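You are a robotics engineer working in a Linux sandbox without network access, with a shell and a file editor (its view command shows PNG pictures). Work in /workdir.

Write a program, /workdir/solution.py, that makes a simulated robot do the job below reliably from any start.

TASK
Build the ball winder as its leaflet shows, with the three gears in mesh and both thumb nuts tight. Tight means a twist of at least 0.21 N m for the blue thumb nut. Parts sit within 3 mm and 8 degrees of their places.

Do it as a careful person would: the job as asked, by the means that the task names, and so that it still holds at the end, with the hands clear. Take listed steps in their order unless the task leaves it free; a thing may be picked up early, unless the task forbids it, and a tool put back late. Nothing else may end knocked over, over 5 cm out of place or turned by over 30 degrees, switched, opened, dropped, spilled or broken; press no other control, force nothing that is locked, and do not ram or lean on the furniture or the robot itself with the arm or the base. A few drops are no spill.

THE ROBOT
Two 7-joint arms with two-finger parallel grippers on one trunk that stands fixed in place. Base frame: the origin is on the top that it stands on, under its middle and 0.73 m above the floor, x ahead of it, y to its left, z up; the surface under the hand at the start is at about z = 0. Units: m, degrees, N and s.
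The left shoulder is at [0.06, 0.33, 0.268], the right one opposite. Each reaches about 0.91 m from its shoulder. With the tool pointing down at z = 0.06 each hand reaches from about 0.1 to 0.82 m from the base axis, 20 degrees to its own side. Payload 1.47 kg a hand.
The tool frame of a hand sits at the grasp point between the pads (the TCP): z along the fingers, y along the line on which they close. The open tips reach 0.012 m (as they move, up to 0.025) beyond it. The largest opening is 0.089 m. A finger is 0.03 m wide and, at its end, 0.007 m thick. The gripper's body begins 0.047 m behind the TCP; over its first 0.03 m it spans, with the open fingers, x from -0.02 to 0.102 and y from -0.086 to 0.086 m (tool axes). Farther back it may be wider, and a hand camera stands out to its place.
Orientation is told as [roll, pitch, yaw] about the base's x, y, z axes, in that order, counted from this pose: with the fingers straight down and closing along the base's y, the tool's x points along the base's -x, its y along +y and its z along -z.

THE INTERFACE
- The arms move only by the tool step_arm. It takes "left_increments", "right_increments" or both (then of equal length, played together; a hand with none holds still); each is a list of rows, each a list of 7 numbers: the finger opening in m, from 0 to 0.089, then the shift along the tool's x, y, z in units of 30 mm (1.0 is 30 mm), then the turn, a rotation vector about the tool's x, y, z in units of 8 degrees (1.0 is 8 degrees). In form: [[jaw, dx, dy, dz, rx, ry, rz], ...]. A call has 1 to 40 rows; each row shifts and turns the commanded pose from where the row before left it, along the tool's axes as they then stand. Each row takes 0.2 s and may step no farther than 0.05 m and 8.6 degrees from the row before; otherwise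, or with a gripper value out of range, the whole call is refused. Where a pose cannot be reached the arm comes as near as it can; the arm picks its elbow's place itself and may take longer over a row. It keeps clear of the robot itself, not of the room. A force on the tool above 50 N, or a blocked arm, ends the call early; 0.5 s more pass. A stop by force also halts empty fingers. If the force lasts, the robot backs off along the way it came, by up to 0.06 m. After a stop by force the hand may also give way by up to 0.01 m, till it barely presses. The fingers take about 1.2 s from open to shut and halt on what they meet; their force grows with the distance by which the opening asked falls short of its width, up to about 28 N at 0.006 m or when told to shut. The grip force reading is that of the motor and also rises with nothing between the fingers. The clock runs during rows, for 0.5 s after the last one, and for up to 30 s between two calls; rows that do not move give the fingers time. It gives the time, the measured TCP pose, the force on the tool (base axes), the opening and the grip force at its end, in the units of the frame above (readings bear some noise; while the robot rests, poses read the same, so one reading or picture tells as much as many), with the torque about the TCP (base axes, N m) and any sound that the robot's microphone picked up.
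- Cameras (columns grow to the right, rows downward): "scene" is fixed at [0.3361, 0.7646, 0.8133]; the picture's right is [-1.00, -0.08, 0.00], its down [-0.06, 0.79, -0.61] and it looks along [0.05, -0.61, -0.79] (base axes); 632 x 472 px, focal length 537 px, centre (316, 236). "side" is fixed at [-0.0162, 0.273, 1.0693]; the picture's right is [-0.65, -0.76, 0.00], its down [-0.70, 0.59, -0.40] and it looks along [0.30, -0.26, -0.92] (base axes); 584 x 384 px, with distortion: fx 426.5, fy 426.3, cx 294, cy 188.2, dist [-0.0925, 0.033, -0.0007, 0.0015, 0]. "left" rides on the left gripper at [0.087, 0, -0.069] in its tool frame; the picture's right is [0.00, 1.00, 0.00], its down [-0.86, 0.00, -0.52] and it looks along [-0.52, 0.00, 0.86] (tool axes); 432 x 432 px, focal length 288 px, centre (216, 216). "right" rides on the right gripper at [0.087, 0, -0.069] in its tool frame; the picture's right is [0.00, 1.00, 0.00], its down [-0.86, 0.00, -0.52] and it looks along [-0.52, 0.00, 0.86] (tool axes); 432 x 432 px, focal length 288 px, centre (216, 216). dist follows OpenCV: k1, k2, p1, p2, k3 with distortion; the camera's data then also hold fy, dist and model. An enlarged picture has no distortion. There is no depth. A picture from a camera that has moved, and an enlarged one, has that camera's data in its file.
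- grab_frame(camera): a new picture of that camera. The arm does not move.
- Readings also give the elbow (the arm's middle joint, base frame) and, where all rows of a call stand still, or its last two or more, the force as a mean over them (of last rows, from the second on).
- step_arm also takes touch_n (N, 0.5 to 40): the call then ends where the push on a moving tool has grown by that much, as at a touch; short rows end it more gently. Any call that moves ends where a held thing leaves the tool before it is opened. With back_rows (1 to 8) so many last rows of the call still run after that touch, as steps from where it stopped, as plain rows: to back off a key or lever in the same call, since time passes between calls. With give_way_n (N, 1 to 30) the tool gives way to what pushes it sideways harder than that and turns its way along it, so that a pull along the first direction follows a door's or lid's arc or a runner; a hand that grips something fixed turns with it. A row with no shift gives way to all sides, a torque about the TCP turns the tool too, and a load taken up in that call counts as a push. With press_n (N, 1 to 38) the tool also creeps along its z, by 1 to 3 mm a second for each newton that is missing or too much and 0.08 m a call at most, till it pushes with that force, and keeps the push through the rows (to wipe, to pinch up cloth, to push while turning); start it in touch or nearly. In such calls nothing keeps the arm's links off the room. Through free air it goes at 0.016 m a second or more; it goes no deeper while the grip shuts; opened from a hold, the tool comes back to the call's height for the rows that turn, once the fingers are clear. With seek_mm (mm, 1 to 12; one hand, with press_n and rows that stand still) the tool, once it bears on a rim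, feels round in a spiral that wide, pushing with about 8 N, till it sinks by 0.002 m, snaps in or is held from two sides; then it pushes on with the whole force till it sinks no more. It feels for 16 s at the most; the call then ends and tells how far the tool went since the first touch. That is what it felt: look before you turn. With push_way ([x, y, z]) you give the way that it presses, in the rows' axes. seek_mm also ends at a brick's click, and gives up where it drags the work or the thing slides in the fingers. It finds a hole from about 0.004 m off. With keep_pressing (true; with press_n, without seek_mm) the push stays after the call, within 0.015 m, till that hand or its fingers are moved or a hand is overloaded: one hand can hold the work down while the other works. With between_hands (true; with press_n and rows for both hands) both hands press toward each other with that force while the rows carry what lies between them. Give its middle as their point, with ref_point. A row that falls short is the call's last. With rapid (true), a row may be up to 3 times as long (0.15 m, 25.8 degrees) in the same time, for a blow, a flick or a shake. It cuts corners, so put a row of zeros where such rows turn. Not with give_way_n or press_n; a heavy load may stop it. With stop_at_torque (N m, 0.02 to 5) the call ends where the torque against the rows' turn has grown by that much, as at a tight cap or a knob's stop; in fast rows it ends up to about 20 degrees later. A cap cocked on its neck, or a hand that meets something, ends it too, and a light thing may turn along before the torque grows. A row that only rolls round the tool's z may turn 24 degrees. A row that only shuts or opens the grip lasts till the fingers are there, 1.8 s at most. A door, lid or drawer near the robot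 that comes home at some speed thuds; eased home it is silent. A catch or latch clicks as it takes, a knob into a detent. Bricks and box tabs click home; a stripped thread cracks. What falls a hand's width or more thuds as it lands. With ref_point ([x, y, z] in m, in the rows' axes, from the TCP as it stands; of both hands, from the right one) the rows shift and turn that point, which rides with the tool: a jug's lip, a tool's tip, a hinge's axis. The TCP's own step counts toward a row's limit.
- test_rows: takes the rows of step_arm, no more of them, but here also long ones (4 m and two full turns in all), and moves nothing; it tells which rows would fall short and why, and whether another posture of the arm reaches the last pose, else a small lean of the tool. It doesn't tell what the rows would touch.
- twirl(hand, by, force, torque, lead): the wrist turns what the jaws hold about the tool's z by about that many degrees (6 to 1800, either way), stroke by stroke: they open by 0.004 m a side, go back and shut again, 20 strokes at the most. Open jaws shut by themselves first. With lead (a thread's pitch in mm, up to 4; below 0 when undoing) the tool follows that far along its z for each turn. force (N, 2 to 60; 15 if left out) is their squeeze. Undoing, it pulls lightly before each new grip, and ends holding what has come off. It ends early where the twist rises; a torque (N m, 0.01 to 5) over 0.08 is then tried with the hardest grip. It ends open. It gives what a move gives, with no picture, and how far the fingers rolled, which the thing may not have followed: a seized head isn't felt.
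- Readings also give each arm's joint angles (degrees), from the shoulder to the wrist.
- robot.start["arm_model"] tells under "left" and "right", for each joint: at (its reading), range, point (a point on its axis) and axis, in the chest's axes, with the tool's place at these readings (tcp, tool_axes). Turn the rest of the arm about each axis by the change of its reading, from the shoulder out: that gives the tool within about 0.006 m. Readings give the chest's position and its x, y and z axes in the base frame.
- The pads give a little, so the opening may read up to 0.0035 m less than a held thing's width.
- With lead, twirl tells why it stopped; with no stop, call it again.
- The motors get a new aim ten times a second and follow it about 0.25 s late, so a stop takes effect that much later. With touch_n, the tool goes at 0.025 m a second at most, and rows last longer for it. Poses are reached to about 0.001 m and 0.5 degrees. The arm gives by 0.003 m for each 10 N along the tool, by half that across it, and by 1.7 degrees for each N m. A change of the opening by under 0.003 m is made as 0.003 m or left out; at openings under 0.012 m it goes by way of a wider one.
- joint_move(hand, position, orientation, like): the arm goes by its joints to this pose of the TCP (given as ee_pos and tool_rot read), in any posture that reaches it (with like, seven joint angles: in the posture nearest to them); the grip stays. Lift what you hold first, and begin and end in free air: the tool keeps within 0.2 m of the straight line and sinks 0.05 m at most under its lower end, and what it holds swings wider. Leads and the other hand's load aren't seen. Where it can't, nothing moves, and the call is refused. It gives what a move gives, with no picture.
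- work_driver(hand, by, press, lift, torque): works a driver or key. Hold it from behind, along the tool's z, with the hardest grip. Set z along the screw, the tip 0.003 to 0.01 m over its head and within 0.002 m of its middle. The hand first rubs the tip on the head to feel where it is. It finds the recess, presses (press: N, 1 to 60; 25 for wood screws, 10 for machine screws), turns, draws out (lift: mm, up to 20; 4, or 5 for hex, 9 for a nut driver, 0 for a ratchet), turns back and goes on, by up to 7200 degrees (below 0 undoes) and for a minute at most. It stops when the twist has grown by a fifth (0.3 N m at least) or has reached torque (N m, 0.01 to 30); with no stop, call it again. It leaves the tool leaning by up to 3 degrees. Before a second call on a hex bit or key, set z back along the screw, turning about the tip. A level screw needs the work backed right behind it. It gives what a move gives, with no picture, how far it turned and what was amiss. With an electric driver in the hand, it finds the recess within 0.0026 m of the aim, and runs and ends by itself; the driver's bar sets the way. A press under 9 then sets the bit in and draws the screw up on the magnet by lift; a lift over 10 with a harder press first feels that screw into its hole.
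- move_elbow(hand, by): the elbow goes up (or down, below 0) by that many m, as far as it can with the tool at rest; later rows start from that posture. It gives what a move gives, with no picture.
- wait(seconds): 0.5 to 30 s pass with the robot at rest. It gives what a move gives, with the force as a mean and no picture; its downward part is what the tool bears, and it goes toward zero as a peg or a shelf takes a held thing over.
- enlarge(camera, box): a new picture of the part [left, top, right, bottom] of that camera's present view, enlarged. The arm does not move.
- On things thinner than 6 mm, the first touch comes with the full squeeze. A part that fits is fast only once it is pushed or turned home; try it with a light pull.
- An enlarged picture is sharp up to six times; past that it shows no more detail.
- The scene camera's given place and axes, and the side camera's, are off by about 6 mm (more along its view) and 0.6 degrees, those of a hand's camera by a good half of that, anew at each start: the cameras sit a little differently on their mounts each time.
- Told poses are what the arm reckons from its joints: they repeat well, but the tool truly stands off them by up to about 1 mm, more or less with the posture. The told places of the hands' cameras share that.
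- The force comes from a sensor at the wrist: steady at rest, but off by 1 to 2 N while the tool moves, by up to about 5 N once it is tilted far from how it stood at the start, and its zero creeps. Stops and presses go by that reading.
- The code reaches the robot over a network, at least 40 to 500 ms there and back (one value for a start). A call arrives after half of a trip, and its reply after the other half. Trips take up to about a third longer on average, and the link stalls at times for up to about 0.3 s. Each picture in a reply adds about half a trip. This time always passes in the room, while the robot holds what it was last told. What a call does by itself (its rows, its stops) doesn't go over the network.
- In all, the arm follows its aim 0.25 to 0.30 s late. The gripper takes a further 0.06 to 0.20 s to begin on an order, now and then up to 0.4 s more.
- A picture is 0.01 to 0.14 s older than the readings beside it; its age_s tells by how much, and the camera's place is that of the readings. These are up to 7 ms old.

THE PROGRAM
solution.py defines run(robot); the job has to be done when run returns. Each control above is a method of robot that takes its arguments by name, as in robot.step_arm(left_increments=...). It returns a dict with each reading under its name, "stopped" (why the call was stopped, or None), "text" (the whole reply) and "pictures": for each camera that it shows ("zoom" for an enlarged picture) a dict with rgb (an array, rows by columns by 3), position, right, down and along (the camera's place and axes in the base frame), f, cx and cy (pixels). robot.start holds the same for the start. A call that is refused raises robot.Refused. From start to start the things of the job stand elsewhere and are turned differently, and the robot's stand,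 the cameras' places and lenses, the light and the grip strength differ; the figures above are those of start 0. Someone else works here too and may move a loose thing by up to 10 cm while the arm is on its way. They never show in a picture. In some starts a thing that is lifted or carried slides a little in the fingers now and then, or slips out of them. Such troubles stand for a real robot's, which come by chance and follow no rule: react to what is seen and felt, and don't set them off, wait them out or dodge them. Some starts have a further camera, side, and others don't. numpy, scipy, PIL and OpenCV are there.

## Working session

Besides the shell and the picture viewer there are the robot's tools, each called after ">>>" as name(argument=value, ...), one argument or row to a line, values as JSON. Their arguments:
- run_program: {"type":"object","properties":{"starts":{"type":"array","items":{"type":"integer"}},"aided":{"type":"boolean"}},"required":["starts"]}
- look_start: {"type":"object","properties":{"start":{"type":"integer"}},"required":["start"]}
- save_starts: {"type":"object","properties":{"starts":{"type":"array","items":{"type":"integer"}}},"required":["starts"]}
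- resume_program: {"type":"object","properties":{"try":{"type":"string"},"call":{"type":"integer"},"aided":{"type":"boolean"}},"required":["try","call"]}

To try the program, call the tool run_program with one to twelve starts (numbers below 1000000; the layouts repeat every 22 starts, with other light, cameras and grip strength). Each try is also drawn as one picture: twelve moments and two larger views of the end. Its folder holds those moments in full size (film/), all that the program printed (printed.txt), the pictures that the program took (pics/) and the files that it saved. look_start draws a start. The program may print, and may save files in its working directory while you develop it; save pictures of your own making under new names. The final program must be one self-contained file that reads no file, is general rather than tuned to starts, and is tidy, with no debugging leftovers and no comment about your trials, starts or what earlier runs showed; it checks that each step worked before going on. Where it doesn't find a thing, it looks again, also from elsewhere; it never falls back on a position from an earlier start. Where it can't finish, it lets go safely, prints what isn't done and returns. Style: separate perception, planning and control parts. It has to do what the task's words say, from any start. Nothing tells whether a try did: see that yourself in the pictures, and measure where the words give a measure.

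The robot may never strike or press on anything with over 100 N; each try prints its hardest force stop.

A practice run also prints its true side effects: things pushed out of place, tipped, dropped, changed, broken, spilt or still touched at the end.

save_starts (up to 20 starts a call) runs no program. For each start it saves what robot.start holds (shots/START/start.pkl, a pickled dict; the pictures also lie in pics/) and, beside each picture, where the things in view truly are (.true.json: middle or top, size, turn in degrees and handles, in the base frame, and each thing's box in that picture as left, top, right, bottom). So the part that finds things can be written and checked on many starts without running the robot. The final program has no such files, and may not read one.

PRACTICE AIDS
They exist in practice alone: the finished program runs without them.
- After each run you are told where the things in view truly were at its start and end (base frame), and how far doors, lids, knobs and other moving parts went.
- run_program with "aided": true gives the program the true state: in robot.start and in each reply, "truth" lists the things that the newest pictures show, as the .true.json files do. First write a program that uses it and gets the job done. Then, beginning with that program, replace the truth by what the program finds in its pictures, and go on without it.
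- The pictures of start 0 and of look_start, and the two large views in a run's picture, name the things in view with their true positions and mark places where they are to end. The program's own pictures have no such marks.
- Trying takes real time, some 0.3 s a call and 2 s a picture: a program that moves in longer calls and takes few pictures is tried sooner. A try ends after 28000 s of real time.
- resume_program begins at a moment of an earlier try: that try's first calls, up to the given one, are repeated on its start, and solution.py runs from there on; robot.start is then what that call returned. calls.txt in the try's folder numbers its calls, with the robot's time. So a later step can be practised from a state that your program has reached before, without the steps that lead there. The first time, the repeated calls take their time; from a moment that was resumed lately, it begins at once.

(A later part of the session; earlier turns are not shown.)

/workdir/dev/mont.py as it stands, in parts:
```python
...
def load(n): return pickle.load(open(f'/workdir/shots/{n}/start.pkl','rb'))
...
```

View /workdir/v/scene_0.png

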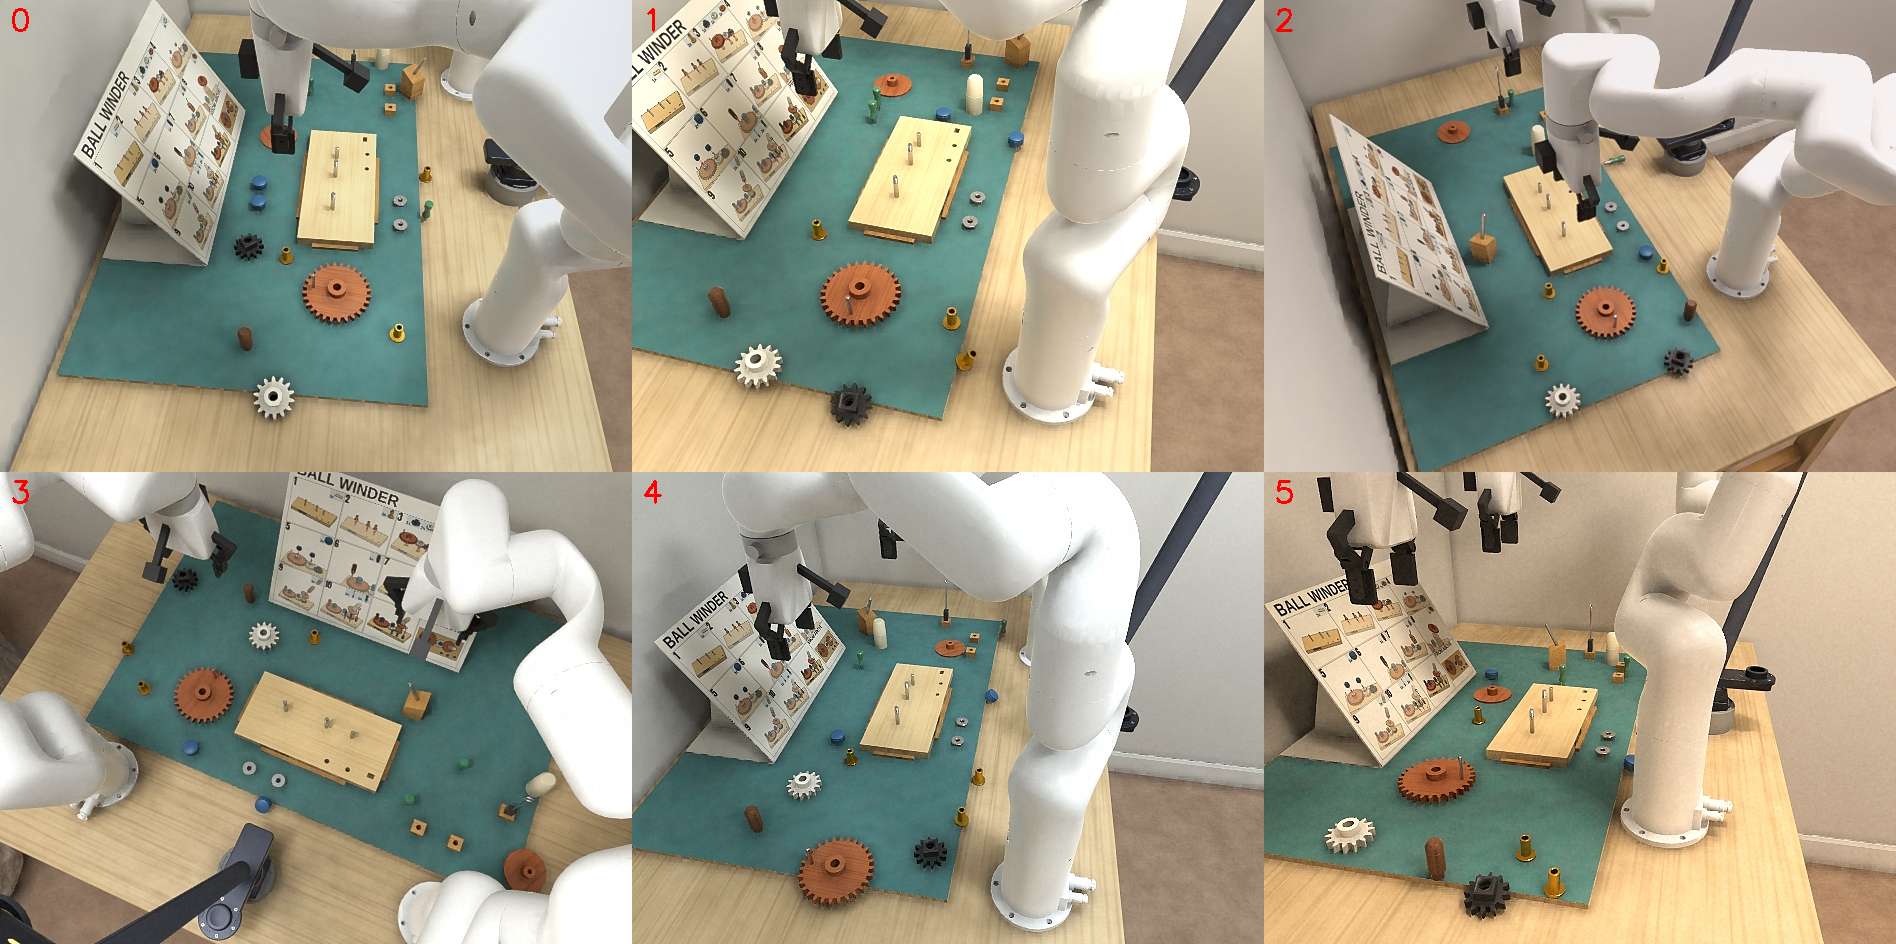

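View /workdir/v/scene_6.png

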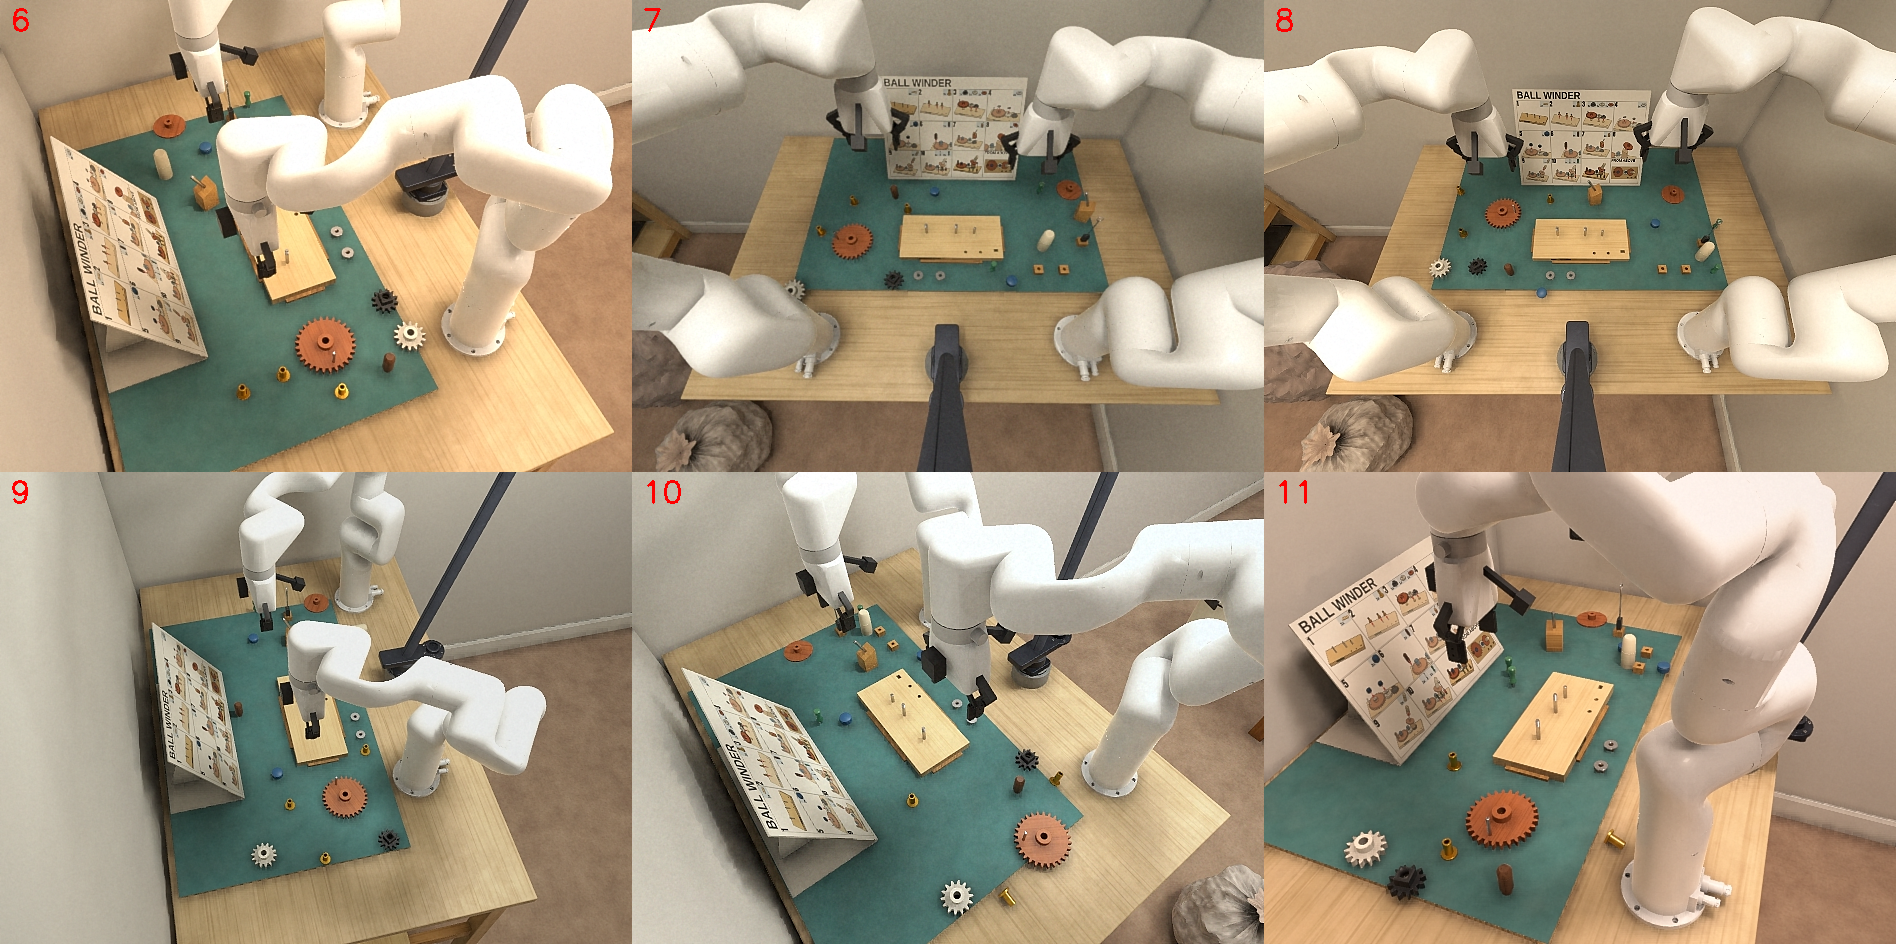

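```bash
cd /workdir; cat > dev/tab.py <<'E'
import json,glob,sys,collections
import numpy as np
T=collections.defaultdict(list)
for n in range(40):
    th=json.load(open(f'/workdir/shots/{n}/pics/000_scene.true.json'))['things']
    for t in th: T[t['name']].append((n,t))
for k,v in T.items():
    print('==',k,len(v), set(tuple(t['size']) for n,t in v), set(kk for n,t in v for kk in t))
    s=''
    for n,t in v:
        if n<22: s+=f"{n}:({t['centre'][0]*1000:.0f},{t['centre'][1]*1000:.0f},{t['centre'][2]*1000:.0f}" + (f" T{t['tilt']}" if t['tilt'] else '')+f" y{t['yaw']:.0f}) "
    print(s)
E
python3 dev/tab.py
cat > solution.py <<'E'
import numpy as np
from scipy.spatial.transform import Rotation as Rot
import cv2
R0=np.diag([-1.,1,-1])
def run(robot):
    r=robot.joint_move(hand='right',position=[0.35,-0.3,0.33],orientation=[0,0,0])
    r=robot.joint_move(hand='left',position=[0.43,0.02,0.27],orientation=[0,-25,0])
    print(r['text'])
    r=robot.grab_frame(camera='left')
    print(r['text'])
    for j in range(3):
        for i in range(3):
            r=robot.enlarge(camera='left',box=[i*144,j*110,i*144+144,j*110+144])
            z=r['pictures']['zoom']
            print(r['text'], z['rgb'].shape, {k:v for k,v in z.items() if k!='rgb'})
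E
```

```text
== flanged brass bush 120 {(0.026, 0.025, 0.03)} {'yaw', 'name', 'box', 'foot_top_z', 'tilt', 'size', 'centre'}
0:(232,357,24 y-105) 0:(431,221,24 y-127) 0:(170,-12,15 y-179) 1:(208,275,24 y111) 1:(458,159,24 y-129) 1:(171,331,19 T25 y80) 2:(506,364,24 y-150) 2:(434,222,24 y90) 2:(198,262,24 y-111) 3:(305,416,24 y-30) 3:(241,343,24 y-70) 3:(477,76,24 y-70) 4:(187,220,24 y124) 4:(170,114,15 y-179) 4:(423,116,24 y153) 5:(179,507,24 y-156) 5:(230,455,24 y-5) 5:(428,106,24 y-42) 6:(358,360,24 y129) 6:(529,293,24 y113) 6:(448,288,24 y-109) 7:(362,376,24 y-94) 7:(473,297,24 y-142) 7:(445,126,24 y73) 8:(367,363,24 y-53) 8:(537,407,24 y-20) 8:(503,94,24 y-95) 9:(175,231,24 y135) 9:(408,344,24 y-129) 9:(352,505,24 y-132) 10:(428,399,10 T102 y-30) 10:(172,273,19 T26 y-170) 10:(464,122,24 y-14) 11:(151,275,10 T102 y-135) 11:(478,216,24 y49) 11:(386,388,24 y-164) 12:(318,483,15 y-135) 12:(453,146,24 y-11) 12:(122,-26,19 T27 y-131) 13:(217,445,24 y93) 13:(340,220,24 y70) 13:(264,261,24 y-113) 14:(451,274,24 y0) 14:(512,248,24 y-89) 14:(186,361,24 y101) 15:(259,334,24 y85) 15:(494,345,24 y-47) 15:(489,229,24 y77) 16:(172,249,15 y-67) 16:(228,75,24 y170) 16:(212,385,19 T23 y176) 17:(232,354,24 y-73) 17:(365,308,24 y-150) 17:(489,53,24 y86) 18:(232,248,24 y88) 18:(389,367,24 y174) 18:(189,-26,24 y52) 19:(448,359,24 y-48) 19:(446,151,24 y-164) 19:(464,505,10 T102 y-1) 20:(204,228,24 y-16) 20:(462,533,19 T27 y-80) 20:(442,273,24 y34) 21:(459,87,24 y-70) 21:(202,226,24 y-77) 21:(153,0,10 T102 y89) 
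== large crank gear 40 {(0.119, 0.119, 0.052)} {'yaw', 'name', 'box', 'foot_top_z', 'tilt', 'size', 'centre'}
0:(336,287,35 y174) 1:(350,260,35 y-90) 2:(350,310,35 y-90) 3:(275,227,35 y171) 4:(366,354,35 y178) 5:(415,319,35 y2) 6:(350,260,35 y-90) 7:(331,278,35 y-95) 8:(446,247,35 y91) 9:(264,354,35 y111) 10:(296,355,35 y148) 11:(338,300,35 y-91) 12:(300,310,35 y-90) 13:(469,301,35 y-68) 14:(350,260,35 y-90) 15:(350,310,35 y-90) 16:(338,223,35 y96) 17:(350,210,35 y-90) 18:(392,237,35 y-32) 19:(350,310,35 y-90) 20:(350,360,35 y-90) 21:(401,252,35 y25) 
== white idler gear 40 {(0.062, 0.063, 0.025)} {'yaw', 'name', 'box', 'foot_top_z', 'tilt', 'size', 'centre'}
0:(419,481,19 T14 y-95) 1:(443,409,22 y-134) 2:(498,447,22 y-43) 3:(439,172,22 y-143) 4:(487,196,22 y87) 5:(470,471,22 y-112) 6:(190,305,22 y-2) 7:(176,410,20 T14 y88) 8:(248,405,22 y-46) 9:(498,464,22 y-156) 10:(508,340,22 y-146) 11:(509,428,22 y-132) 12:(177,295,22 y159) 13:(489,476,20 T16 y81) 14:(536,383,22 y-62) 15:(225,469,22 y173) 16:(479,132,22 y54) 17:(544,348,22 y141) 18:(525,394,22 y159) 19:(546,389,22 y-154) 20:(491,150,22 y56) 21:(474,429,20 T14 y-113) 
== black spool gear 40 {(0.055, 0.055, 0.028)} {'yaw', 'name', 'box', 'foot_top_z', 'tilt', 'size', 'centre'}
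0:(502,204,23 y38) 1:(303,433,20 T14 y96) 2:(272,462,23 y-47) 3:(496,385,23 y120) 4:(226,297,23 y18) 5:(254,535,20 T13 y98) 6:(201,215,23 y87) 7:(212,146,23 y-122) 8:(254,297,23 y34) 9:(185,492,23 y-155) 10:(193,196,23 y4) 11:(415,457,23 y9) 12:(141,459,23 y30) 13:(322,387,23 y-47) 14:(371,383,23 y-79) 15:(493,475,22 T20 y138) 16:(357,377,21 T18 y26) 17:(477,227,23 y-6) 18:(248,412,23 y180) 19:(344,437,23 y116) 20:(388,506,23 y81) 21:(215,346,23 y-167) 
== steel axle washer 80 {(0.026, 0.025, 0.003)} {'yaw', 'name', 'box', 'foot_top_z', 'tilt', 'size', 'centre'}
0:(225,130,19 y-90) 0:(225,70,19 y-90) 1:(225,80,19 y-90) 1:(225,20,19 y-90) 2:(225,130,19 y-90) 2:(225,70,19 y-90) 3:(175,80,19 y-90) 3:(175,20,19 y-90) 4:(225,30,19 y-90) 4:(225,-30,19 y-90) 5:(175,180,19 y-90) 5:(175,120,19 y-90) 6:(225,80,19 y-90) 6:(225,20,19 y-90) 7:(225,80,19 y-90) 7:(225,20,19 y-90) 8:(225,80,19 y-90) 8:(225,20,19 y-90) 9:(175,180,19 y-90) 9:(175,120,19 y-90) 10:(225,30,19 y-90) 10:(225,-30,19 y-90) 11:(225,130,19 y-90) 11:(225,70,19 y-90) 12:(175,130,19 y-90) 12:(175,70,19 y-90) 13:(225,130,19 y-90) 13:(225,70,19 y-90) 14:(225,80,19 y-90) 14:(225,20,19 y-90) 15:(225,130,19 y-90) 15:(225,70,19 y-90) 16:(225,30,19 y-90) 16:(225,-30,19 y-90) 17:(225,30,19 y-90) 17:(225,-30,19 y-90) 18:(225,80,19 y-90) 18:(225,20,19 y-90) 19:(225,130,19 y-90) 19:(225,70,19 y-90) 20:(225,180,19 y-90) 20:(225,120,19 y-90) 21:(225,80,19 y-90) 21:(225,20,19 y-90) 
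== crank grip 40 {(0.022, 0.022, 0.055)} {'yaw', 'name', 'box', 'foot_top_z', 'tilt', 'size', 'centre'}
0:(474,398,37 y-114) 1:(532,338,37 y111) 2:(208,385,37 y68) 3:(508,236,37 y73) 4:(529,299,37 y86) 5:(325,514,37 y63) 6:(258,348,37 y-98) 7:(495,168,37 y119) 8:(234,196,37 y-19) 9:(491,36,37 y8) 10:(261,239,37 y94) 11:(273,416,37 y-42) 12:(179,369,37 y-57) 13:(476,76,37 y137) 14:(523,94,37 y-92) 15:(536,284,37 y27) 16:(526,310,37 y-116) 17:(500,155,37 y31) 18:(209,129,37 y-84) 19:(520,130,37 y33) 20:(211,489,37 y124) 21:(525,289,37 y-109) 
== slanted spool head 40 {(0.046, 0.038, 0.109)} {'yaw', 'name', 'box', 'foot_top_z', 'tilt', 'size', 'centre'}
0:(193,-270,64 y132) 1:(230,-423,64 y152) 2:(517,74,64 y-135) 3:(411,-160,64 y90) 4:(535,-367,64 y145) 5:(353,-203,64 y17) 6:(467,-168,64 y19) 7:(431,-405,64 y69) 8:(504,-52,64 y103) 9:(295,-191,64 y-13) 10:(339,-285,64 y4) 11:(461,-224,64 y109) 12:(138,-160,64 y-64) 13:(235,-331,64 y-71) 14:(192,-228,64 y152) 15:(393,-307,64 y37) 16:(473,-220,64 y149) 17:(289,-287,64 y150) 18:(508,-313,64 y69) 19:(518,-81,64 y2) 20:(510,38,64 y-12) 21:(432,-335,64 y-23) 
== spool disc 40 {(0.08, 0.08, 0.02)} {'yaw', 'name', 'box', 'foot_top_z', 'tilt', 'size', 'centre'}
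0:(485,-96,19 y123) 1:(469,-273,19 y93) 2:(472,-315,19 y111) 3:(199,-454,17 T10 y-29) 4:(302,-319,19 y-145) 5:(443,-15,19 y-96) 6:(484,-434,19 y-117) 7:(531,-392,19 y-54) 8:(532,-332,19 y-7) 9:(184,-330,19 y60) 10:(466,-448,19 y-47) 11:(423,-386,19 y4) 12:(432,-92,19 y103) 13:(496,-341,19 y105) 14:(448,-423,19 y11) 15:(189,-133,19 y88) 16:(440,-448,19 y-74) 17:(207,-191,19 y-10) 18:(414,-443,19 T13 y-103) 19:(472,-346,19 y14) 20:(506,-222,19 y-5) 21:(468,-434,19 y136) 
== winding spool 40 {(0.032, 0.032, 0.077)} {'yaw', 'name', 'box', 'foot_top_z', 'tilt', 'size', 'centre'}
0:(265,-374,48 y123) 1:(286,-230,48 y104) 2:(304,-164,48 y100) 3:(351,-426,48 y88) 4:(484,-302,48 y-110) 5:(225,-258,48 y-93) 6:(531,-285,48 y148) 7:(322,-275,48 y-84) 8:(291,-377,48 y132) 9:(96,-189,16 T90 y-87) 10:(272,-399,48 y-96) 11:(275,-214,48 y-36) 12:(208,-138,48 y106) 13:(117,70,16 T90 y-94) 14:(531,-263,48 y61) 15:(218,-28,48 y-179) 16:(343,-242,48 y2) 17:(512,-132,48 y156) 18:(291,-367,48 y34) 19:(301,-223,48 y150) 20:(411,-401,16 T89 y176) 21:(531,-53,48 y116) 
== wire yarn guide 40 {(0.019, 0.012, 0.138)} {'yaw', 'name', 'box', 'foot_top_z', 'tilt', 'size', 'centre'}
0:(335,-340,80 y-90) 1:(335,-390,80 y-90) 2:(335,-340,80 y-90) 3:(285,-390,80 y-90) 4:(335,-440,80 y-90) 5:(285,-290,80 y-90) 6:(335,-390,80 y-90) 7:(335,-390,80 y-90) 8:(335,-390,80 y-90) 9:(285,-290,80 y-90) 10:(335,-440,80 y-90) 11:(335,-340,80 y-90) 12:(285,-340,80 y-90) 13:(335,-340,80 y-90) 14:(335,-390,80 y-90) 15:(335,-340,80 y-90) 16:(335,-440,80 y-90) 17:(335,-440,80 y-90) 18:(335,-390,80 y-90) 19:(335,-340,80 y-90) 20:(335,-290,80 y-90) 21:(335,-390,80 y-90) 
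== green tension post 79 {(0.016, 0.016, 0.051)} {'yaw', 'name', 'box', 'foot_top_z', 'tilt', 'size', 'centre'}
0:(175,99,26 y56) 0:(428,-244,35 y66) 1:(466,-145,35 y121) 1:(472,-188,35 y-126) 2:(151,-66,8 T90 y-94) 2:(306,-350,35 y-83) 3:(333,-284,35 y83) 3:(231,-216,35 y173) 4:(501,-192,35 y-16) 4:(173,-420,26 y171) 5:(310,-95,35 y145) 5:(180,-181,35 y165) 6:(229,-296,35 y-14) 6:(280,-427,35 y50) 7:(517,-289,35 y119) 7:(244,-123,35 y-45) 8:(239,-399,35 y149) 8:(399,-447,26 y-78) 9:(153,-54,35 y115) 9:(379,-337,35 y77) 10:(255,-455,35 y-47) 10:(527,-191,35 y122) 11:(485,-46,35 y-44) 11:(509,-78,35 y172) 12:(484,-278,35 y156) 12:(317,-287,35 y-83) 13:(445,-82,35 y-87) 13:(385,-150,35 y-137) 14:(331,-437,35 y-104) 14:(327,-188,35 y75) 15:(177,43,26 y41) 15:(431,-238,35 y98) 16:(198,-275,35 y25) 16:(454,-101,35 y76) 17:(541,-262,35 y-26) 17:(270,-342,35 y169) 18:(279,-310,35 y-167) 18:(423,-342,35 y-138) 19:(279,-163,35 y-4) 19:(196,-314,35 y-132) 20:(484,-23,35 y76) 20:(440,28,35 y77) 21:(179,-309,26 y155) 21:(172,-217,26 y146) 
== blue thumb nut 41 {(0.03, 0.029, 0.021)} {'yaw', 'name', 'box', 'foot_top_z', 'tilt', 'size', 'centre'}
0:(504,51,20 y95) 1:(338,-188,20 y-62) 2:(214,217,20 y94) 3:(125,27,14 T43 y-25) 4:(174,-135,14 T42 y-18) 5:(121,201,12 T11 y-130) 6:(384,-205,20 y-36) 7:(210,-173,20 y73) 8:(405,-251,20 y80) 9:(423,250,20 y142) 10:(203,-217,20 y-104) 11:(192,-217,20 y141) 12:(276,215,20 y-12) 13:(312,-228,20 y-88) 14:(201,-135,20 y-22) 15:(505,-111,20 y19) 16:(437,-319,20 y-168) 17:(174,-80,14 T40 y0) 18:(204,-207,20 y-59) 19:(361,-265,20 y41) 20:(527,-66,20 y156) 21:(166,-356,14 T89 y95) 
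```

>>> run_program(
  starts=[0],
  aided=true,
)

```text
start 0: the program ran to its end; ended at 4 s after 12 calls; force stops 0; side effects: none; picture: runs/003_start0/film.png
truly, at the start (base frame, m): flanged brass bush middle [0.232, 0.357, 0.024], turned -105.0 degrees; flanged brass bush middle [0.431, 0.221, 0.024], turned -127.0 degrees; flanged brass bush middle [0.17, -0.012, 0.015], turned -179.0 degrees; large crank gear middle [0.336, 0.287, 0.035], turned 174.0 degrees; white idler gear middle [0.419, 0.481, 0.019], turned -95.0 degrees; black spool gear middle [0.502, 0.204, 0.023], turned 38.0 degrees; steel axle washer middle [0.225, 0.13, 0.019], turned -90.0 degrees; steel axle washer middle [0.225, 0.07, 0.019], turned -90.0 degrees; crank grip middle [0.474, 0.398, 0.037], turned -114.0 degrees; slanted spool head middle [0.193, -0.27, 0.064], turned 132.0 degrees; spool disc middle [0.485, -0.096, 0.019], turned 123.0 degrees; winding spool middle [0.265, -0.374, 0.048], turned 123.0 degrees; wire yarn guide middle [0.335, -0.34, 0.08], turned -90.0 degrees; green tension post middle [0.175, 0.099, 0.026], turned 56.0 degrees; green tension post middle [0.428, -0.244, 0.035], turned 66.0 degrees; blue thumb nut middle [0.504, 0.051, 0.02], turned 95.0 degrees
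truly, at the end (base frame, m): flanged brass bush middle [0.232, 0.357, 0.024], turned -105.0 degrees; flanged brass bush middle [0.431, 0.221, 0.024], turned -127.0 degrees; flanged brass bush middle [0.17, -0.012, 0.015], turned -179.0 degrees; large crank gear middle [0.336, 0.287, 0.035], turned 174.0 degrees; white idler gear middle [0.419, 0.481, 0.019], turned -95.0 degrees; black spool gear middle [0.502, 0.204, 0.023], turned 38.0 degrees; steel axle washer middle [0.225, 0.13, 0.019], turned -90.0 degrees; steel axle washer middle [0.225, 0.07, 0.019], turned -90.0 degrees; crank grip middle [0.474, 0.398, 0.037], turned -114.0 degrees; slanted spool head middle [0.193, -0.27, 0.064], turned 132.0 degrees; spool disc middle [0.485, -0.096, 0.019], turned 123.0 degrees; winding spool middle [0.265, -0.374, 0.048], turned 123.0 degrees; wire yarn guide middle [0.335, -0.34, 0.08], turned -90.0 degrees; green tension post middle [0.175, 0.099, 0.026], turned 56.0 degrees; green tension post middle [0.428, -0.244, 0.035], turned 66.0 degrees; blue thumb nut middle [0.504, 0.051, 0.02], turned 95.0 degrees
2 ]), 'down': array([5.597e-01, 8.000e-04, 8.288e-01]), 'along': array([ 0.8287,  0.0046, -0.5597]), 'f': 863.6, 'cx': 648.0, 'cy': 648.0, 'age_s': 0.04}
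3.00 times; it has an f, cx and cy of its own (432, 432, 3) {'position': array([0.3219, 0.0201, 0.297 ]), 'right': array([-0.004 ,  1.    ,  0.0012]), 'down': array([0.5599, 0.0013, 0.8286]), 'along': array([ 0.8286,  0.004 , -0.5599]), 'f': 863.6, 'cx': 216.0, 'cy': 648.0, 'age_s': 0.041}
3.00 times; it has an f, cx and cy of its own (432, 432, 3) {'position': array([0.3218, 0.0202, 0.2967]), 'right': array([-4.2e-03,  1.0e+00,  9.0e-04]), 'down': array([0.56  , 0.0016, 0.8286]), 'along': array([ 0.8285,  0.004 , -0.56  ]), 'f': 863.6, 'cx': -216.0, 'cy': 648.0, 'age_s': 0.021}
3.00 times; it has an f, cx and cy of its own (432, 432, 3) {'position': array([0.3217, 0.0202, 0.2966]), 'right': array([-4.2e-03,  1.0e+00,  7.0e-04]), 'down': array([0.56  , 0.0017, 0.8286]), 'along': array([ 0.8286,  0.0039, -0.5599]), 'f': 863.6, 'cx': 648.0, 'cy': 318.0, 'age_s': 0.021}
3.00 times; it has an f, cx and cy of its own (432, 432, 3) {'position': array([0.3217, 0.0202, 0.2966]), 'right': array([-4.1e-03,  1.0e+00,  6.0e-04]), 'down': array([0.5599, 0.0018, 0.8286]), 'along': array([ 0.8286,  0.0038, -0.5599]), 'f': 863.6, 'cx': 216.0, 'cy': 318.0, 'age_s': 0.045}
3.00 times; it has an f, cx and cy of its own (432, 432, 3) {'position': array([0.3217, 0.0202, 0.2966]), 'right': array([-4.1e-03,  1.0e+00,  4.0e-04]), 'down': array([0.5598, 0.0019, 0.8286]), 'along': array([ 0.8286,  0.0036, -0.5598]), 'f': 863.6, 'cx': -216.0, 'cy': 318.0, 'age_s': 0.045}
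3.00 times; it has an f, cx and cy of its own (432, 432, 3) {'position': array([0.3217, 0.0202, 0.2967]), 'right': array([-4.e-03,  1.e+00,  2.e-04]), 'down': array([0.5598, 0.002 , 0.8287]), 'along': array([ 0.8286,  0.0035, -0.5598]), 'f': 863.6, 'cx': 648.0, 'cy': -12.0, 'age_s': 0.046}
3.00 times; it has an f, cx and cy of its own (432, 432, 3) {'position': array([0.3217, 0.0202, 0.2967]), 'right': array([-3.9e-03,  1.0e+00,  1.0e-04]), 'down': array([0.5598, 0.0021, 0.8287]), 'along': array([ 0.8287,  0.0034, -0.5598]), 'f': 863.6, 'cx': 216.0, 'cy': -12.0, 'age_s': 0.036}
3.00 times; it has an f, cx and cy of its own (432, 432, 3) {'position': array([0.3217, 0.0202, 0.2967]), 'right': array([-4.e-03,  1.e+00,  1.e-04]), 'down': array([0.5598, 0.0021, 0.8287]), 'along': array([ 0.8287,  0.0033, -0.5598]), 'f': 863.6, 'cx': -216.0, 'cy': -12.0, 'age_s': 0.026}
```

```bash
cd /workdir; ls -R runs | head -80; cat runs/003_start0/calls.txt; head -40 runs/003_start0/printed.txt
```

```text
runs:
003_start0

runs/003_start0:
calls.txt
film
film.png
pics
printed.txt
solution.py

runs/003_start0/film:
00_0s.png
01_0s.png
02_0s.png
03_0s.png
04_0s.png
05_0s.png
06_4s.png
07_4s.png
08_4s.png
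09_4s.png
10_4s.png
11_4s.png

runs/003_start0/pics:
000_left.json
000_left.png
000_right.json
000_right.png
000_scene.json
000_scene.png
000_side.json
000_side.png
003_left.json
003_left.png
004_zoom.json
004_zoom.png
005_zoom.json
005_zoom.png
006_zoom.json
006_zoom.png
007_zoom.json
007_zoom.png
008_zoom.json
008_zoom.png
009_zoom.json
009_zoom.png
010_zoom.json
010_zoom.png
011_zoom.json
011_zoom.png
012_zoom.json
012_zoom.png
1 2.1 s joint_move
2 3.5 s joint_move
3 3.6 s grab_frame
4 3.6 s enlarge
5 3.8 s enlarge
6 3.8 s enlarge
7 3.9 s enlarge
8 4.0 s enlarge
9 4.1 s enlarge
10 4.2 s enlarge
11 4.3 s enlarge
12 4.4 s enlarge
t: 3.5
left_ee_pos: [0.4303, 0.0202, 0.2698]
left_tool_rot: [0.3, -24.8, 0.1]
left_contact_force: [-0.1, 0.2, 0.0]
left_moment: [-0.02, -0.03, 0.0]
left_opening: 0.0887
left_grip_force: 0.0
left_joint angles: [80.8, -12.4, -32.0, 126.9, -32.8, 51.4, -113.2]
left_elbow: [0.084, 0.354, 0.5639]
right_ee_pos: [0.3497, -0.2993, 0.3305]
right_tool_rot: [0.1, 0.0, 0.0]
right_contact_force: [0.3, 0.1, -0.1]
right_moment: [-0.02, 0.04, 0.0]
right_opening: 0.0887
right_grip_force: 0.0
right_joint angles: [45.6, -42.7, -26.5, 131.6, -17.5, 88.0, -153.8]
right_elbow: [-0.038, -0.464, 0.5152]
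chest position: [0.0001, -0.0001, 0.2679]
chest axes: [[1.0, -0.0001, 0.0], [0.0001, 1.0, 0.0], [0.0, 0.0, 1.0]]
taken
3.00 times; it has an f, cx and cy of its own (432, 432, 3) {'position': array([0.3219, 0.0199, 0.2968]), 'right': array([-0.0043,  1.    ,  0.002 ]), 'down': array([5.597e-01, 8.000e-04, 8.288e-01]), 'along': array([ 0.8287,  0.0046, -0.5597]), 'f': 863.6, 'cx': 648.0, 'cy': 648.0, 'age_s': 0.04}
3.00 times; it has an f, cx and cy of its own (432, 432, 3) {'position': array([0.3219, 0.0201, 0.297 ]), 'right': array([-0.004 ,  1.    ,  0.0012]), 'down': array([0.5599, 0.0013, 0.8286]), 'along': array([ 0.8286,  0.004 , -0.5599]), 'f': 863.6, 'cx': 216.0, 'cy': 648.0, 'age_s': 0.041}
3.00 times; it has an f, cx and cy of its own (432, 432, 3) {'position': array([0.3218, 0.0202, 0.2967]), 'right': array([-4.2e-03,  1.0e+00,  9.0e-04]), 'down': array([0.56  , 0.0016, 0.8286]), 'along': array([ 0.8285,  0.004 , -0.56  ]), 'f': 863.6, 'cx': -216.0, 'cy': 648.0, 'age_s': 0.021}
3.00 times; it has an f, cx and cy of its own (432, 432, 3) {'position': array([0.3217, 0.0202, 0.2966]), 'right': array([-4.2e-03,  1.0e+00,  7.0e-04]), 'down': array([0.56  , 0.0017, 0.8286]), 'along': array([ 0.8286,  0.0039, -0.5599]), 'f': 863.6, 'cx': 648.0, 'cy': 318.0, 'age_s': 0.021}
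3.00 times; it has an f, cx and cy of its own (432, 432, 3) {'position': array([0.3217, 0.0202, 0.2966]), 'right': array([-4.1e-03,  1.0e+00,  6.0e-04]), 'down': array([0.5599, 0.0018, 0.8286]), 'along': array([ 0.8286,  0.0038, -0.5599]), 'f': 863.6, 'cx': 216.0, 'cy': 318.0, 'age_s': 0.045}
3.00 times; it has an f, cx and cy of its own (432, 432, 3) {'position': array([0.3217, 0.0202, 0.2966]), 'right': array([-4.1e-03,  1.0e+00,  4.0e-04]), 'down': array([0.5598, 0.0019, 0.8286]), 'along': array([ 0.8286,  0.0036, -0.5598]), 'f': 863.6, 'cx': -216.0, 'cy': 318.0, 'age_s': 0.045}
3.00 times; it has an f, cx and cy of its own (432, 432, 3) {'position': array([0.3217, 0.0202, 0.2967]), 'right': array([-4.e-03,  1.e+00,  2.e-04]), 'down': array([0.5598, 0.002 , 0.8287]), 'along': array([ 0.8286,  0.0035, -0.5598]), 'f': 863.6, 'cx': 648.0, 'cy': -12.0, 'age_s': 0.046}
3.00 times; it has an f, cx and cy of its own (432, 432, 3) {'position': array([0.3217, 0.0202, 0.2967]), 'right': array([-3.9e-03,  1.0e+00,  1.0e-04]), 'down': array([0.5598, 0.0021, 0.8287]), 'along': array([ 0.8287,  0.0034, -0.5598]), 'f': 863.6, 'cx': 216.0, 'cy': -12.0, 'age_s': 0.036}
3.00 times; it has an f, cx and cy of its own (432, 432, 3) {'position': array([0.3217, 0.0202, 0.2967]), 'right': array([-4.e-03,  1.e+00,  1.e-04]), 'down': array([0.5598, 0.0021, 0.8287]), 'along': array([ 0.8287,  0.0033, -0.5598]), 'f': 863.6, 'cx': -216.0, 'cy': -12.0, 'age_s': 0.026}
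```

View /workdir/runs/003_start0/film.png

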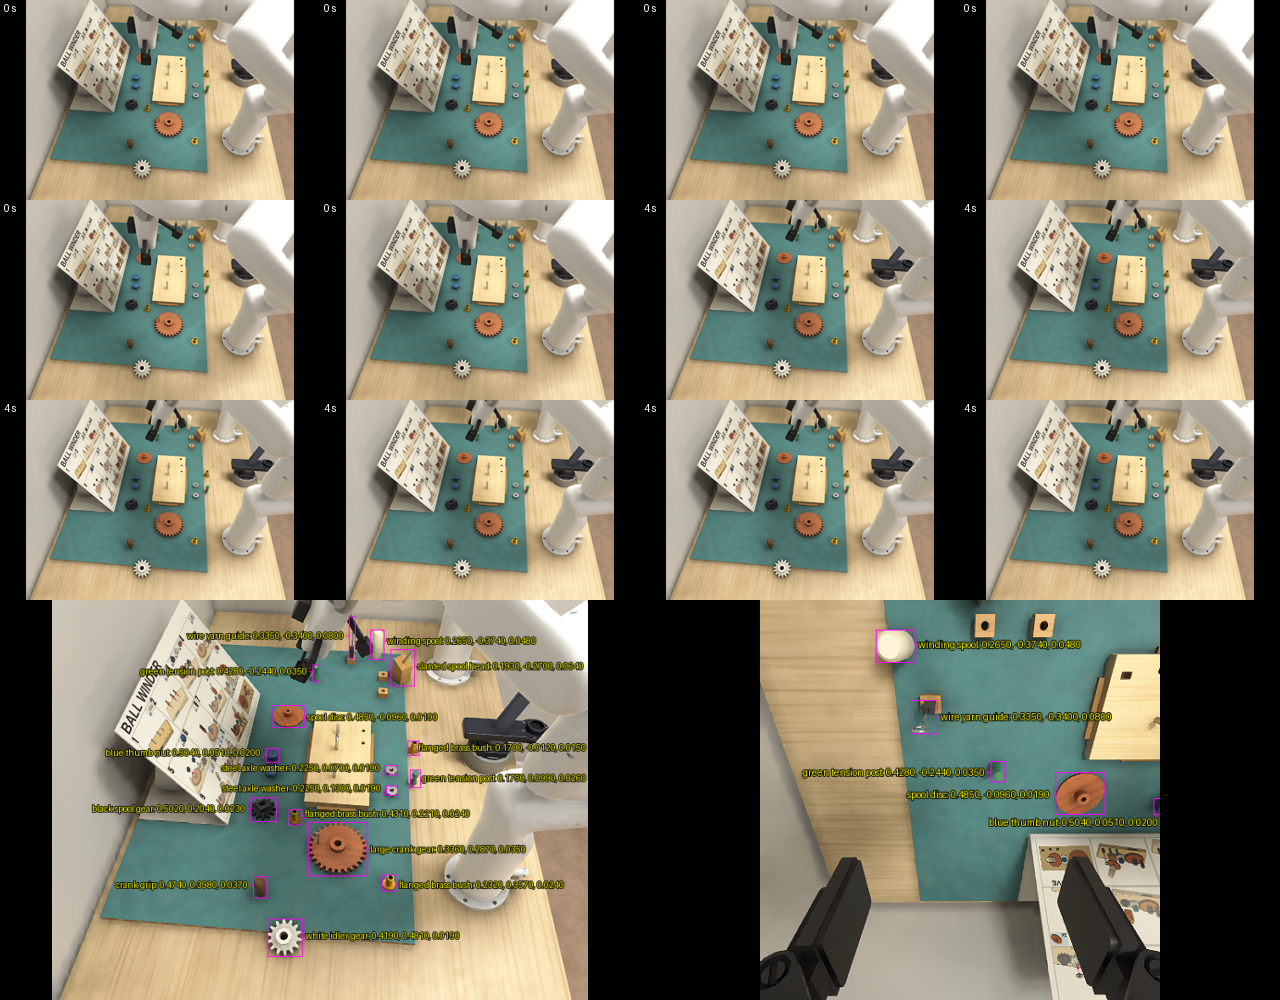

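```bash
cd /workdir; python3 -c "
import cv2,numpy as np
c=np.zeros((330*2+432,432*3,3),np.uint8)
k=4
for j in range(3):
  for i in range(3):
    c[j*330:j*330+432,i*432:i*432+432]=cv2.imread(f'runs/003_start0/pics/{k:03d}_zoom.png');k+=1
cv2.imwrite('v/leaf.png',c[::-1,::-1])
"
```

```text
(no output)
```

View /workdir/v/leaf.png

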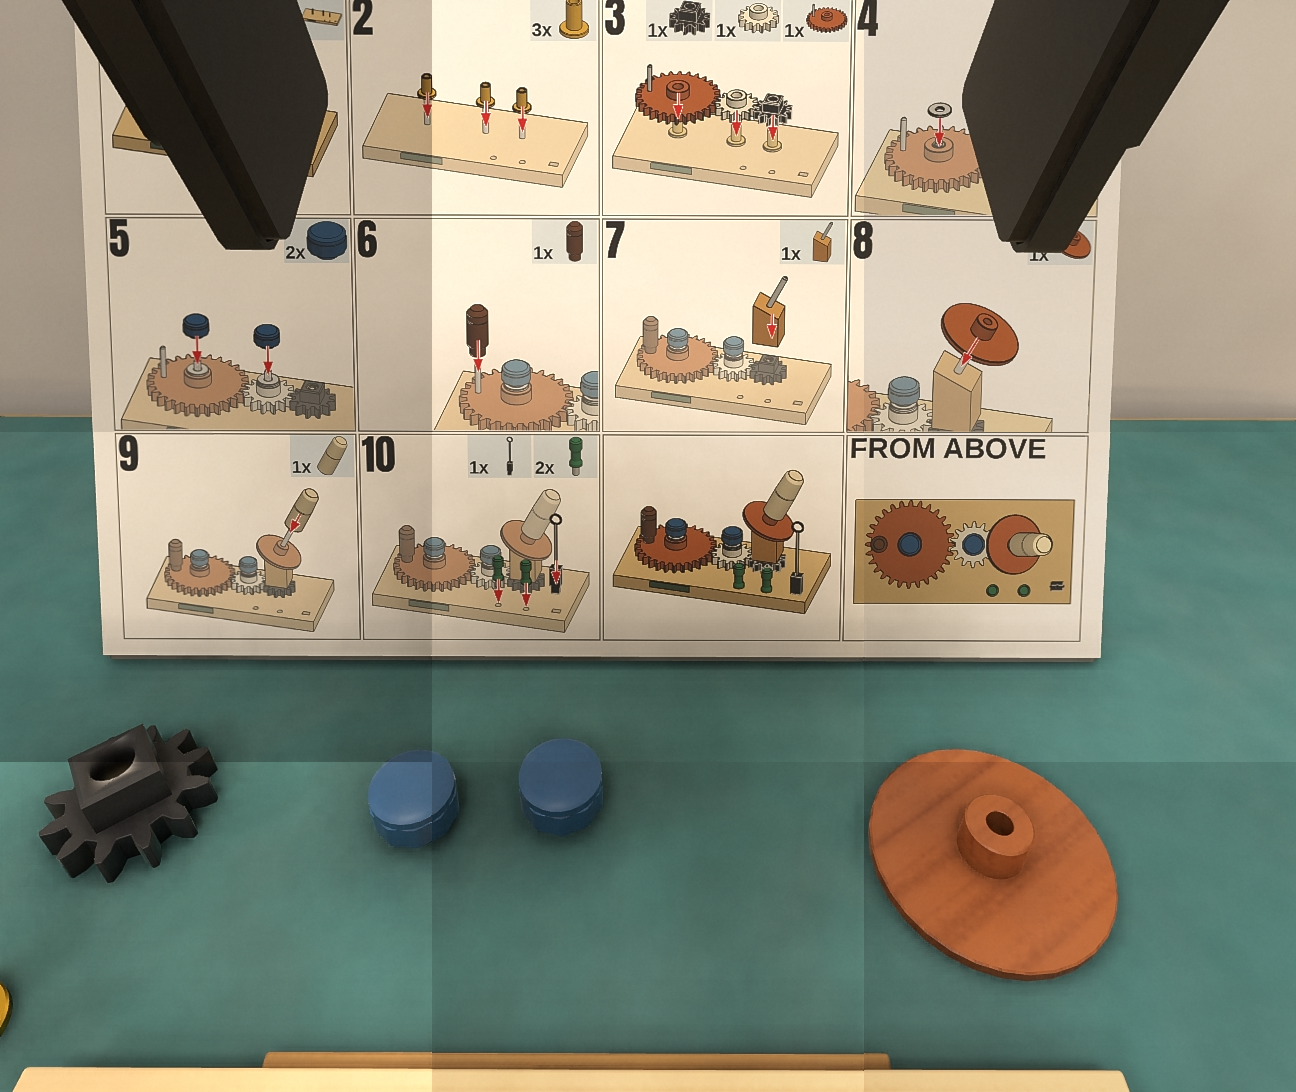

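```bash
cd /workdir; cat > dev/lib0.py <<'E'
import numpy as np, cv2, pickle
from scipy.spatial.transform import Rotation as Rot
R0=np.diag([-1.,1,-1])
def rotm(rpy): return Rot.from_euler('xyz',rpy,degrees=True).as_matrix()@R0
def project(p,X):
    d=np.asarray(X,float)-p['position']
    z=d@p['along']
    return np.stack([p['cx']+p['f']*(d@p['right'])/z,p['cy']+p['f']*(d@p['down'])/z],-1)
def zoom_at(robot,cam,full,X,half):
    u,v=project(full,X)
    u=np.clip(u,half,432-half);v=np.clip(v,half,432-half)
    return robot.enlarge(camera=cam,box=[int(u-half),int(v-half),int(u+half),int(v+half)])['pictures']['zoom']
E
cat dev/lib0.py > solution.py; cat >> solution.py <<'E'
def run(robot):
    r=robot.joint_move(hand='right',position=[0.35,-0.3,0.33],orientation=[0,0,0])
    r=robot.joint_move(hand='left',position=[0.43,0.02,0.33],orientation=[0,-30,0])
    r=robot.step_arm(left_increments=[[0.089,0,0,0,0,0,0]]*2)
    print(r['text'],r['pictures'].keys(), r.keys())
    r=robot.grab_frame(camera='left')
    for j in range(3):
        for i in range(4):
            x=70+i*72; y=165+j*62
            r=robot.enlarge(camera='left',box=[x,y,x+80,y+80])
E
```

```text
(no output)
```

>>> run_program(
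  starts=[0],
)

```text
start 0: the program ran to its end; ended at 6 s after 16 calls; force stops 0; side effects: none; picture: runs/004_start0/film.png
truly, at the start (base frame, m): flanged brass bush middle [0.232, 0.357, 0.024], turned -105.0 degrees; flanged brass bush middle [0.431, 0.221, 0.024], turned -127.0 degrees; flanged brass bush middle [0.17, -0.012, 0.015], turned -179.0 degrees; large crank gear middle [0.336, 0.287, 0.035], turned 174.0 degrees; white idler gear middle [0.419, 0.481, 0.019], turned -95.0 degrees; black spool gear middle [0.502, 0.204, 0.023], turned 38.0 degrees; steel axle washer middle [0.225, 0.13, 0.019], turned -90.0 degrees; steel axle washer middle [0.225, 0.07, 0.019], turned -90.0 degrees; crank grip middle [0.474, 0.398, 0.037], turned -114.0 degrees; slanted spool head middle [0.193, -0.27, 0.064], turned 132.0 degrees; spool disc middle [0.485, -0.096, 0.019], turned 123.0 degrees; winding spool middle [0.265, -0.374, 0.048], turned 123.0 degrees; wire yarn guide middle [0.335, -0.34, 0.08], turned -90.0 degrees; green tension post middle [0.175, 0.099, 0.026], turned 56.0 degrees; green tension post middle [0.428, -0.244, 0.035], turned 66.0 degrees; blue thumb nut middle [0.504, 0.051, 0.02], turned 95.0 degrees
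truly, at the end (base frame, m): flanged brass bush middle [0.232, 0.357, 0.024], turned -105.0 degrees; flanged brass bush middle [0.431, 0.221, 0.024], turned -127.0 degrees; flanged brass bush middle [0.17, -0.012, 0.015], turned -179.0 degrees; large crank gear middle [0.336, 0.287, 0.035], turned 174.0 degrees; white idler gear middle [0.419, 0.481, 0.019], turned -95.0 degrees; black spool gear middle [0.502, 0.204, 0.023], turned 38.0 degrees; steel axle washer middle [0.225, 0.13, 0.019], turned -90.0 degrees; steel axle washer middle [0.225, 0.07, 0.019], turned -90.0 degrees; crank grip middle [0.474, 0.398, 0.037], turned -114.0 degrees; slanted spool head middle [0.193, -0.27, 0.064], turned 132.0 degrees; spool disc middle [0.485, -0.096, 0.019], turned 123.0 degrees; winding spool middle [0.265, -0.374, 0.048], turned 123.0 degrees; wire yarn guide middle [0.335, -0.34, 0.08], turned -90.0 degrees; green tension post middle [0.175, 0.099, 0.026], turned 56.0 degrees; green tension post middle [0.428, -0.244, 0.035], turned 66.0 degrees; blue thumb nut middle [0.504, 0.051, 0.02], turned 95.0 degrees
t: 4.6
left_ee_pos: [0.4297, 0.0201, 0.3297]
left_tool_rot: [-0.2, -29.9, -0.1]
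left_contact_force: [0.0, 0.5, -0.1]
left_mean force: [0.0, 0.44, -0.14]
left_moment: [-0.06, -0.01, -0.03]
left_opening: 0.0887
left_grip_force: 0.1
left_joint angles: [75.7, -16.3, -24.0, 123.3, -35.9, 56.8, -112.6]
left_elbow: [0.072, 0.3709, 0.563]
right_ee_pos: [0.35, -0.299, 0.3298]
right_tool_rot: [0.0, 0.1, 0.0]
right_contact_force: [0.3, 0.1, 0.1]
right_mean force: [0.21, -0.08, -0.04]
right_moment: [-0.01, 0.04, 0.0]
right_opening: 0.0887
right_grip_force: 0.0
right_joint angles: [45.6, -42.6, -26.5, 131.7, -17.6, 88.0, -153.8]
right_elbow: [-0.0379, -0.4628, 0.516]
left joints allow a turn about the tool's z of: [70.0, -300.0]
chest position: [0.0001, -0.0001, 0.2679]
chest axes: [[1.0, 0.0, 0.0], [0.0, 1.0, 0.0], [0.0, 0.0, 1.0]] dict_keys([]) dict_keys(['stopped', 'text', 't', 'left_ee_pos', 'left_tool_rot', 'left_contact_force', 'left_mean force', 'left_moment', 'left_opening', 'left_grip_force', 'left_joint angles', 'left_elbow', 'right_ee_pos', 'right_tool_rot', 'right_contact_force', 'right_mean force', 'right_moment', 'right_opening', 'right_grip_force', 'right_joint angles', 'right_elbow', "left joints allow a turn about the tool's z of", 'chest position', 'chest axes', 'pictures'])
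```

```bash
cd /workdir; cat > dev/m.py <<'E'
#!/usr/bin/env python3
"""montage: m.py out cols scale files..."""
import sys,cv2,numpy as np,os
out,cols,sz=sys.argv[1],int(sys.argv[2]),int(sys.argv[3])
fs=sys.argv[4:]
rot=os.environ.get('ROT')
ims=[]
for f in fs:
    im=cv2.imread(f)
    if rot: im=im[::-1,::-1]
    h,w=im.shape[:2]; s=sz/max(h,w)
    im=cv2.resize(im,(int(w*s),int(h*s)),interpolation=cv2.INTER_AREA if s<1 else cv2.INTER_CUBIC)
    c=np.zeros((sz,sz,3),np.uint8); c[:im.shape[0],:im.shape[1]]=im
    cv2.putText(c,os.path.basename(f)[:-4],(3,14),0,0.45,(0,255,255),1)
    ims.append(c)
while len(ims)%cols: ims.append(np.zeros_like(ims[0]))
cv2.imwrite(out,np.vstack([np.hstack(ims[i:i+cols]) for i in range(0,len(ims),cols)]))
E
ROT=1 python3 dev/m.py v/a.png 4 432 $(ls runs/004_start0/pics/*zoom.png | tac)
```

```text
(no output)
```

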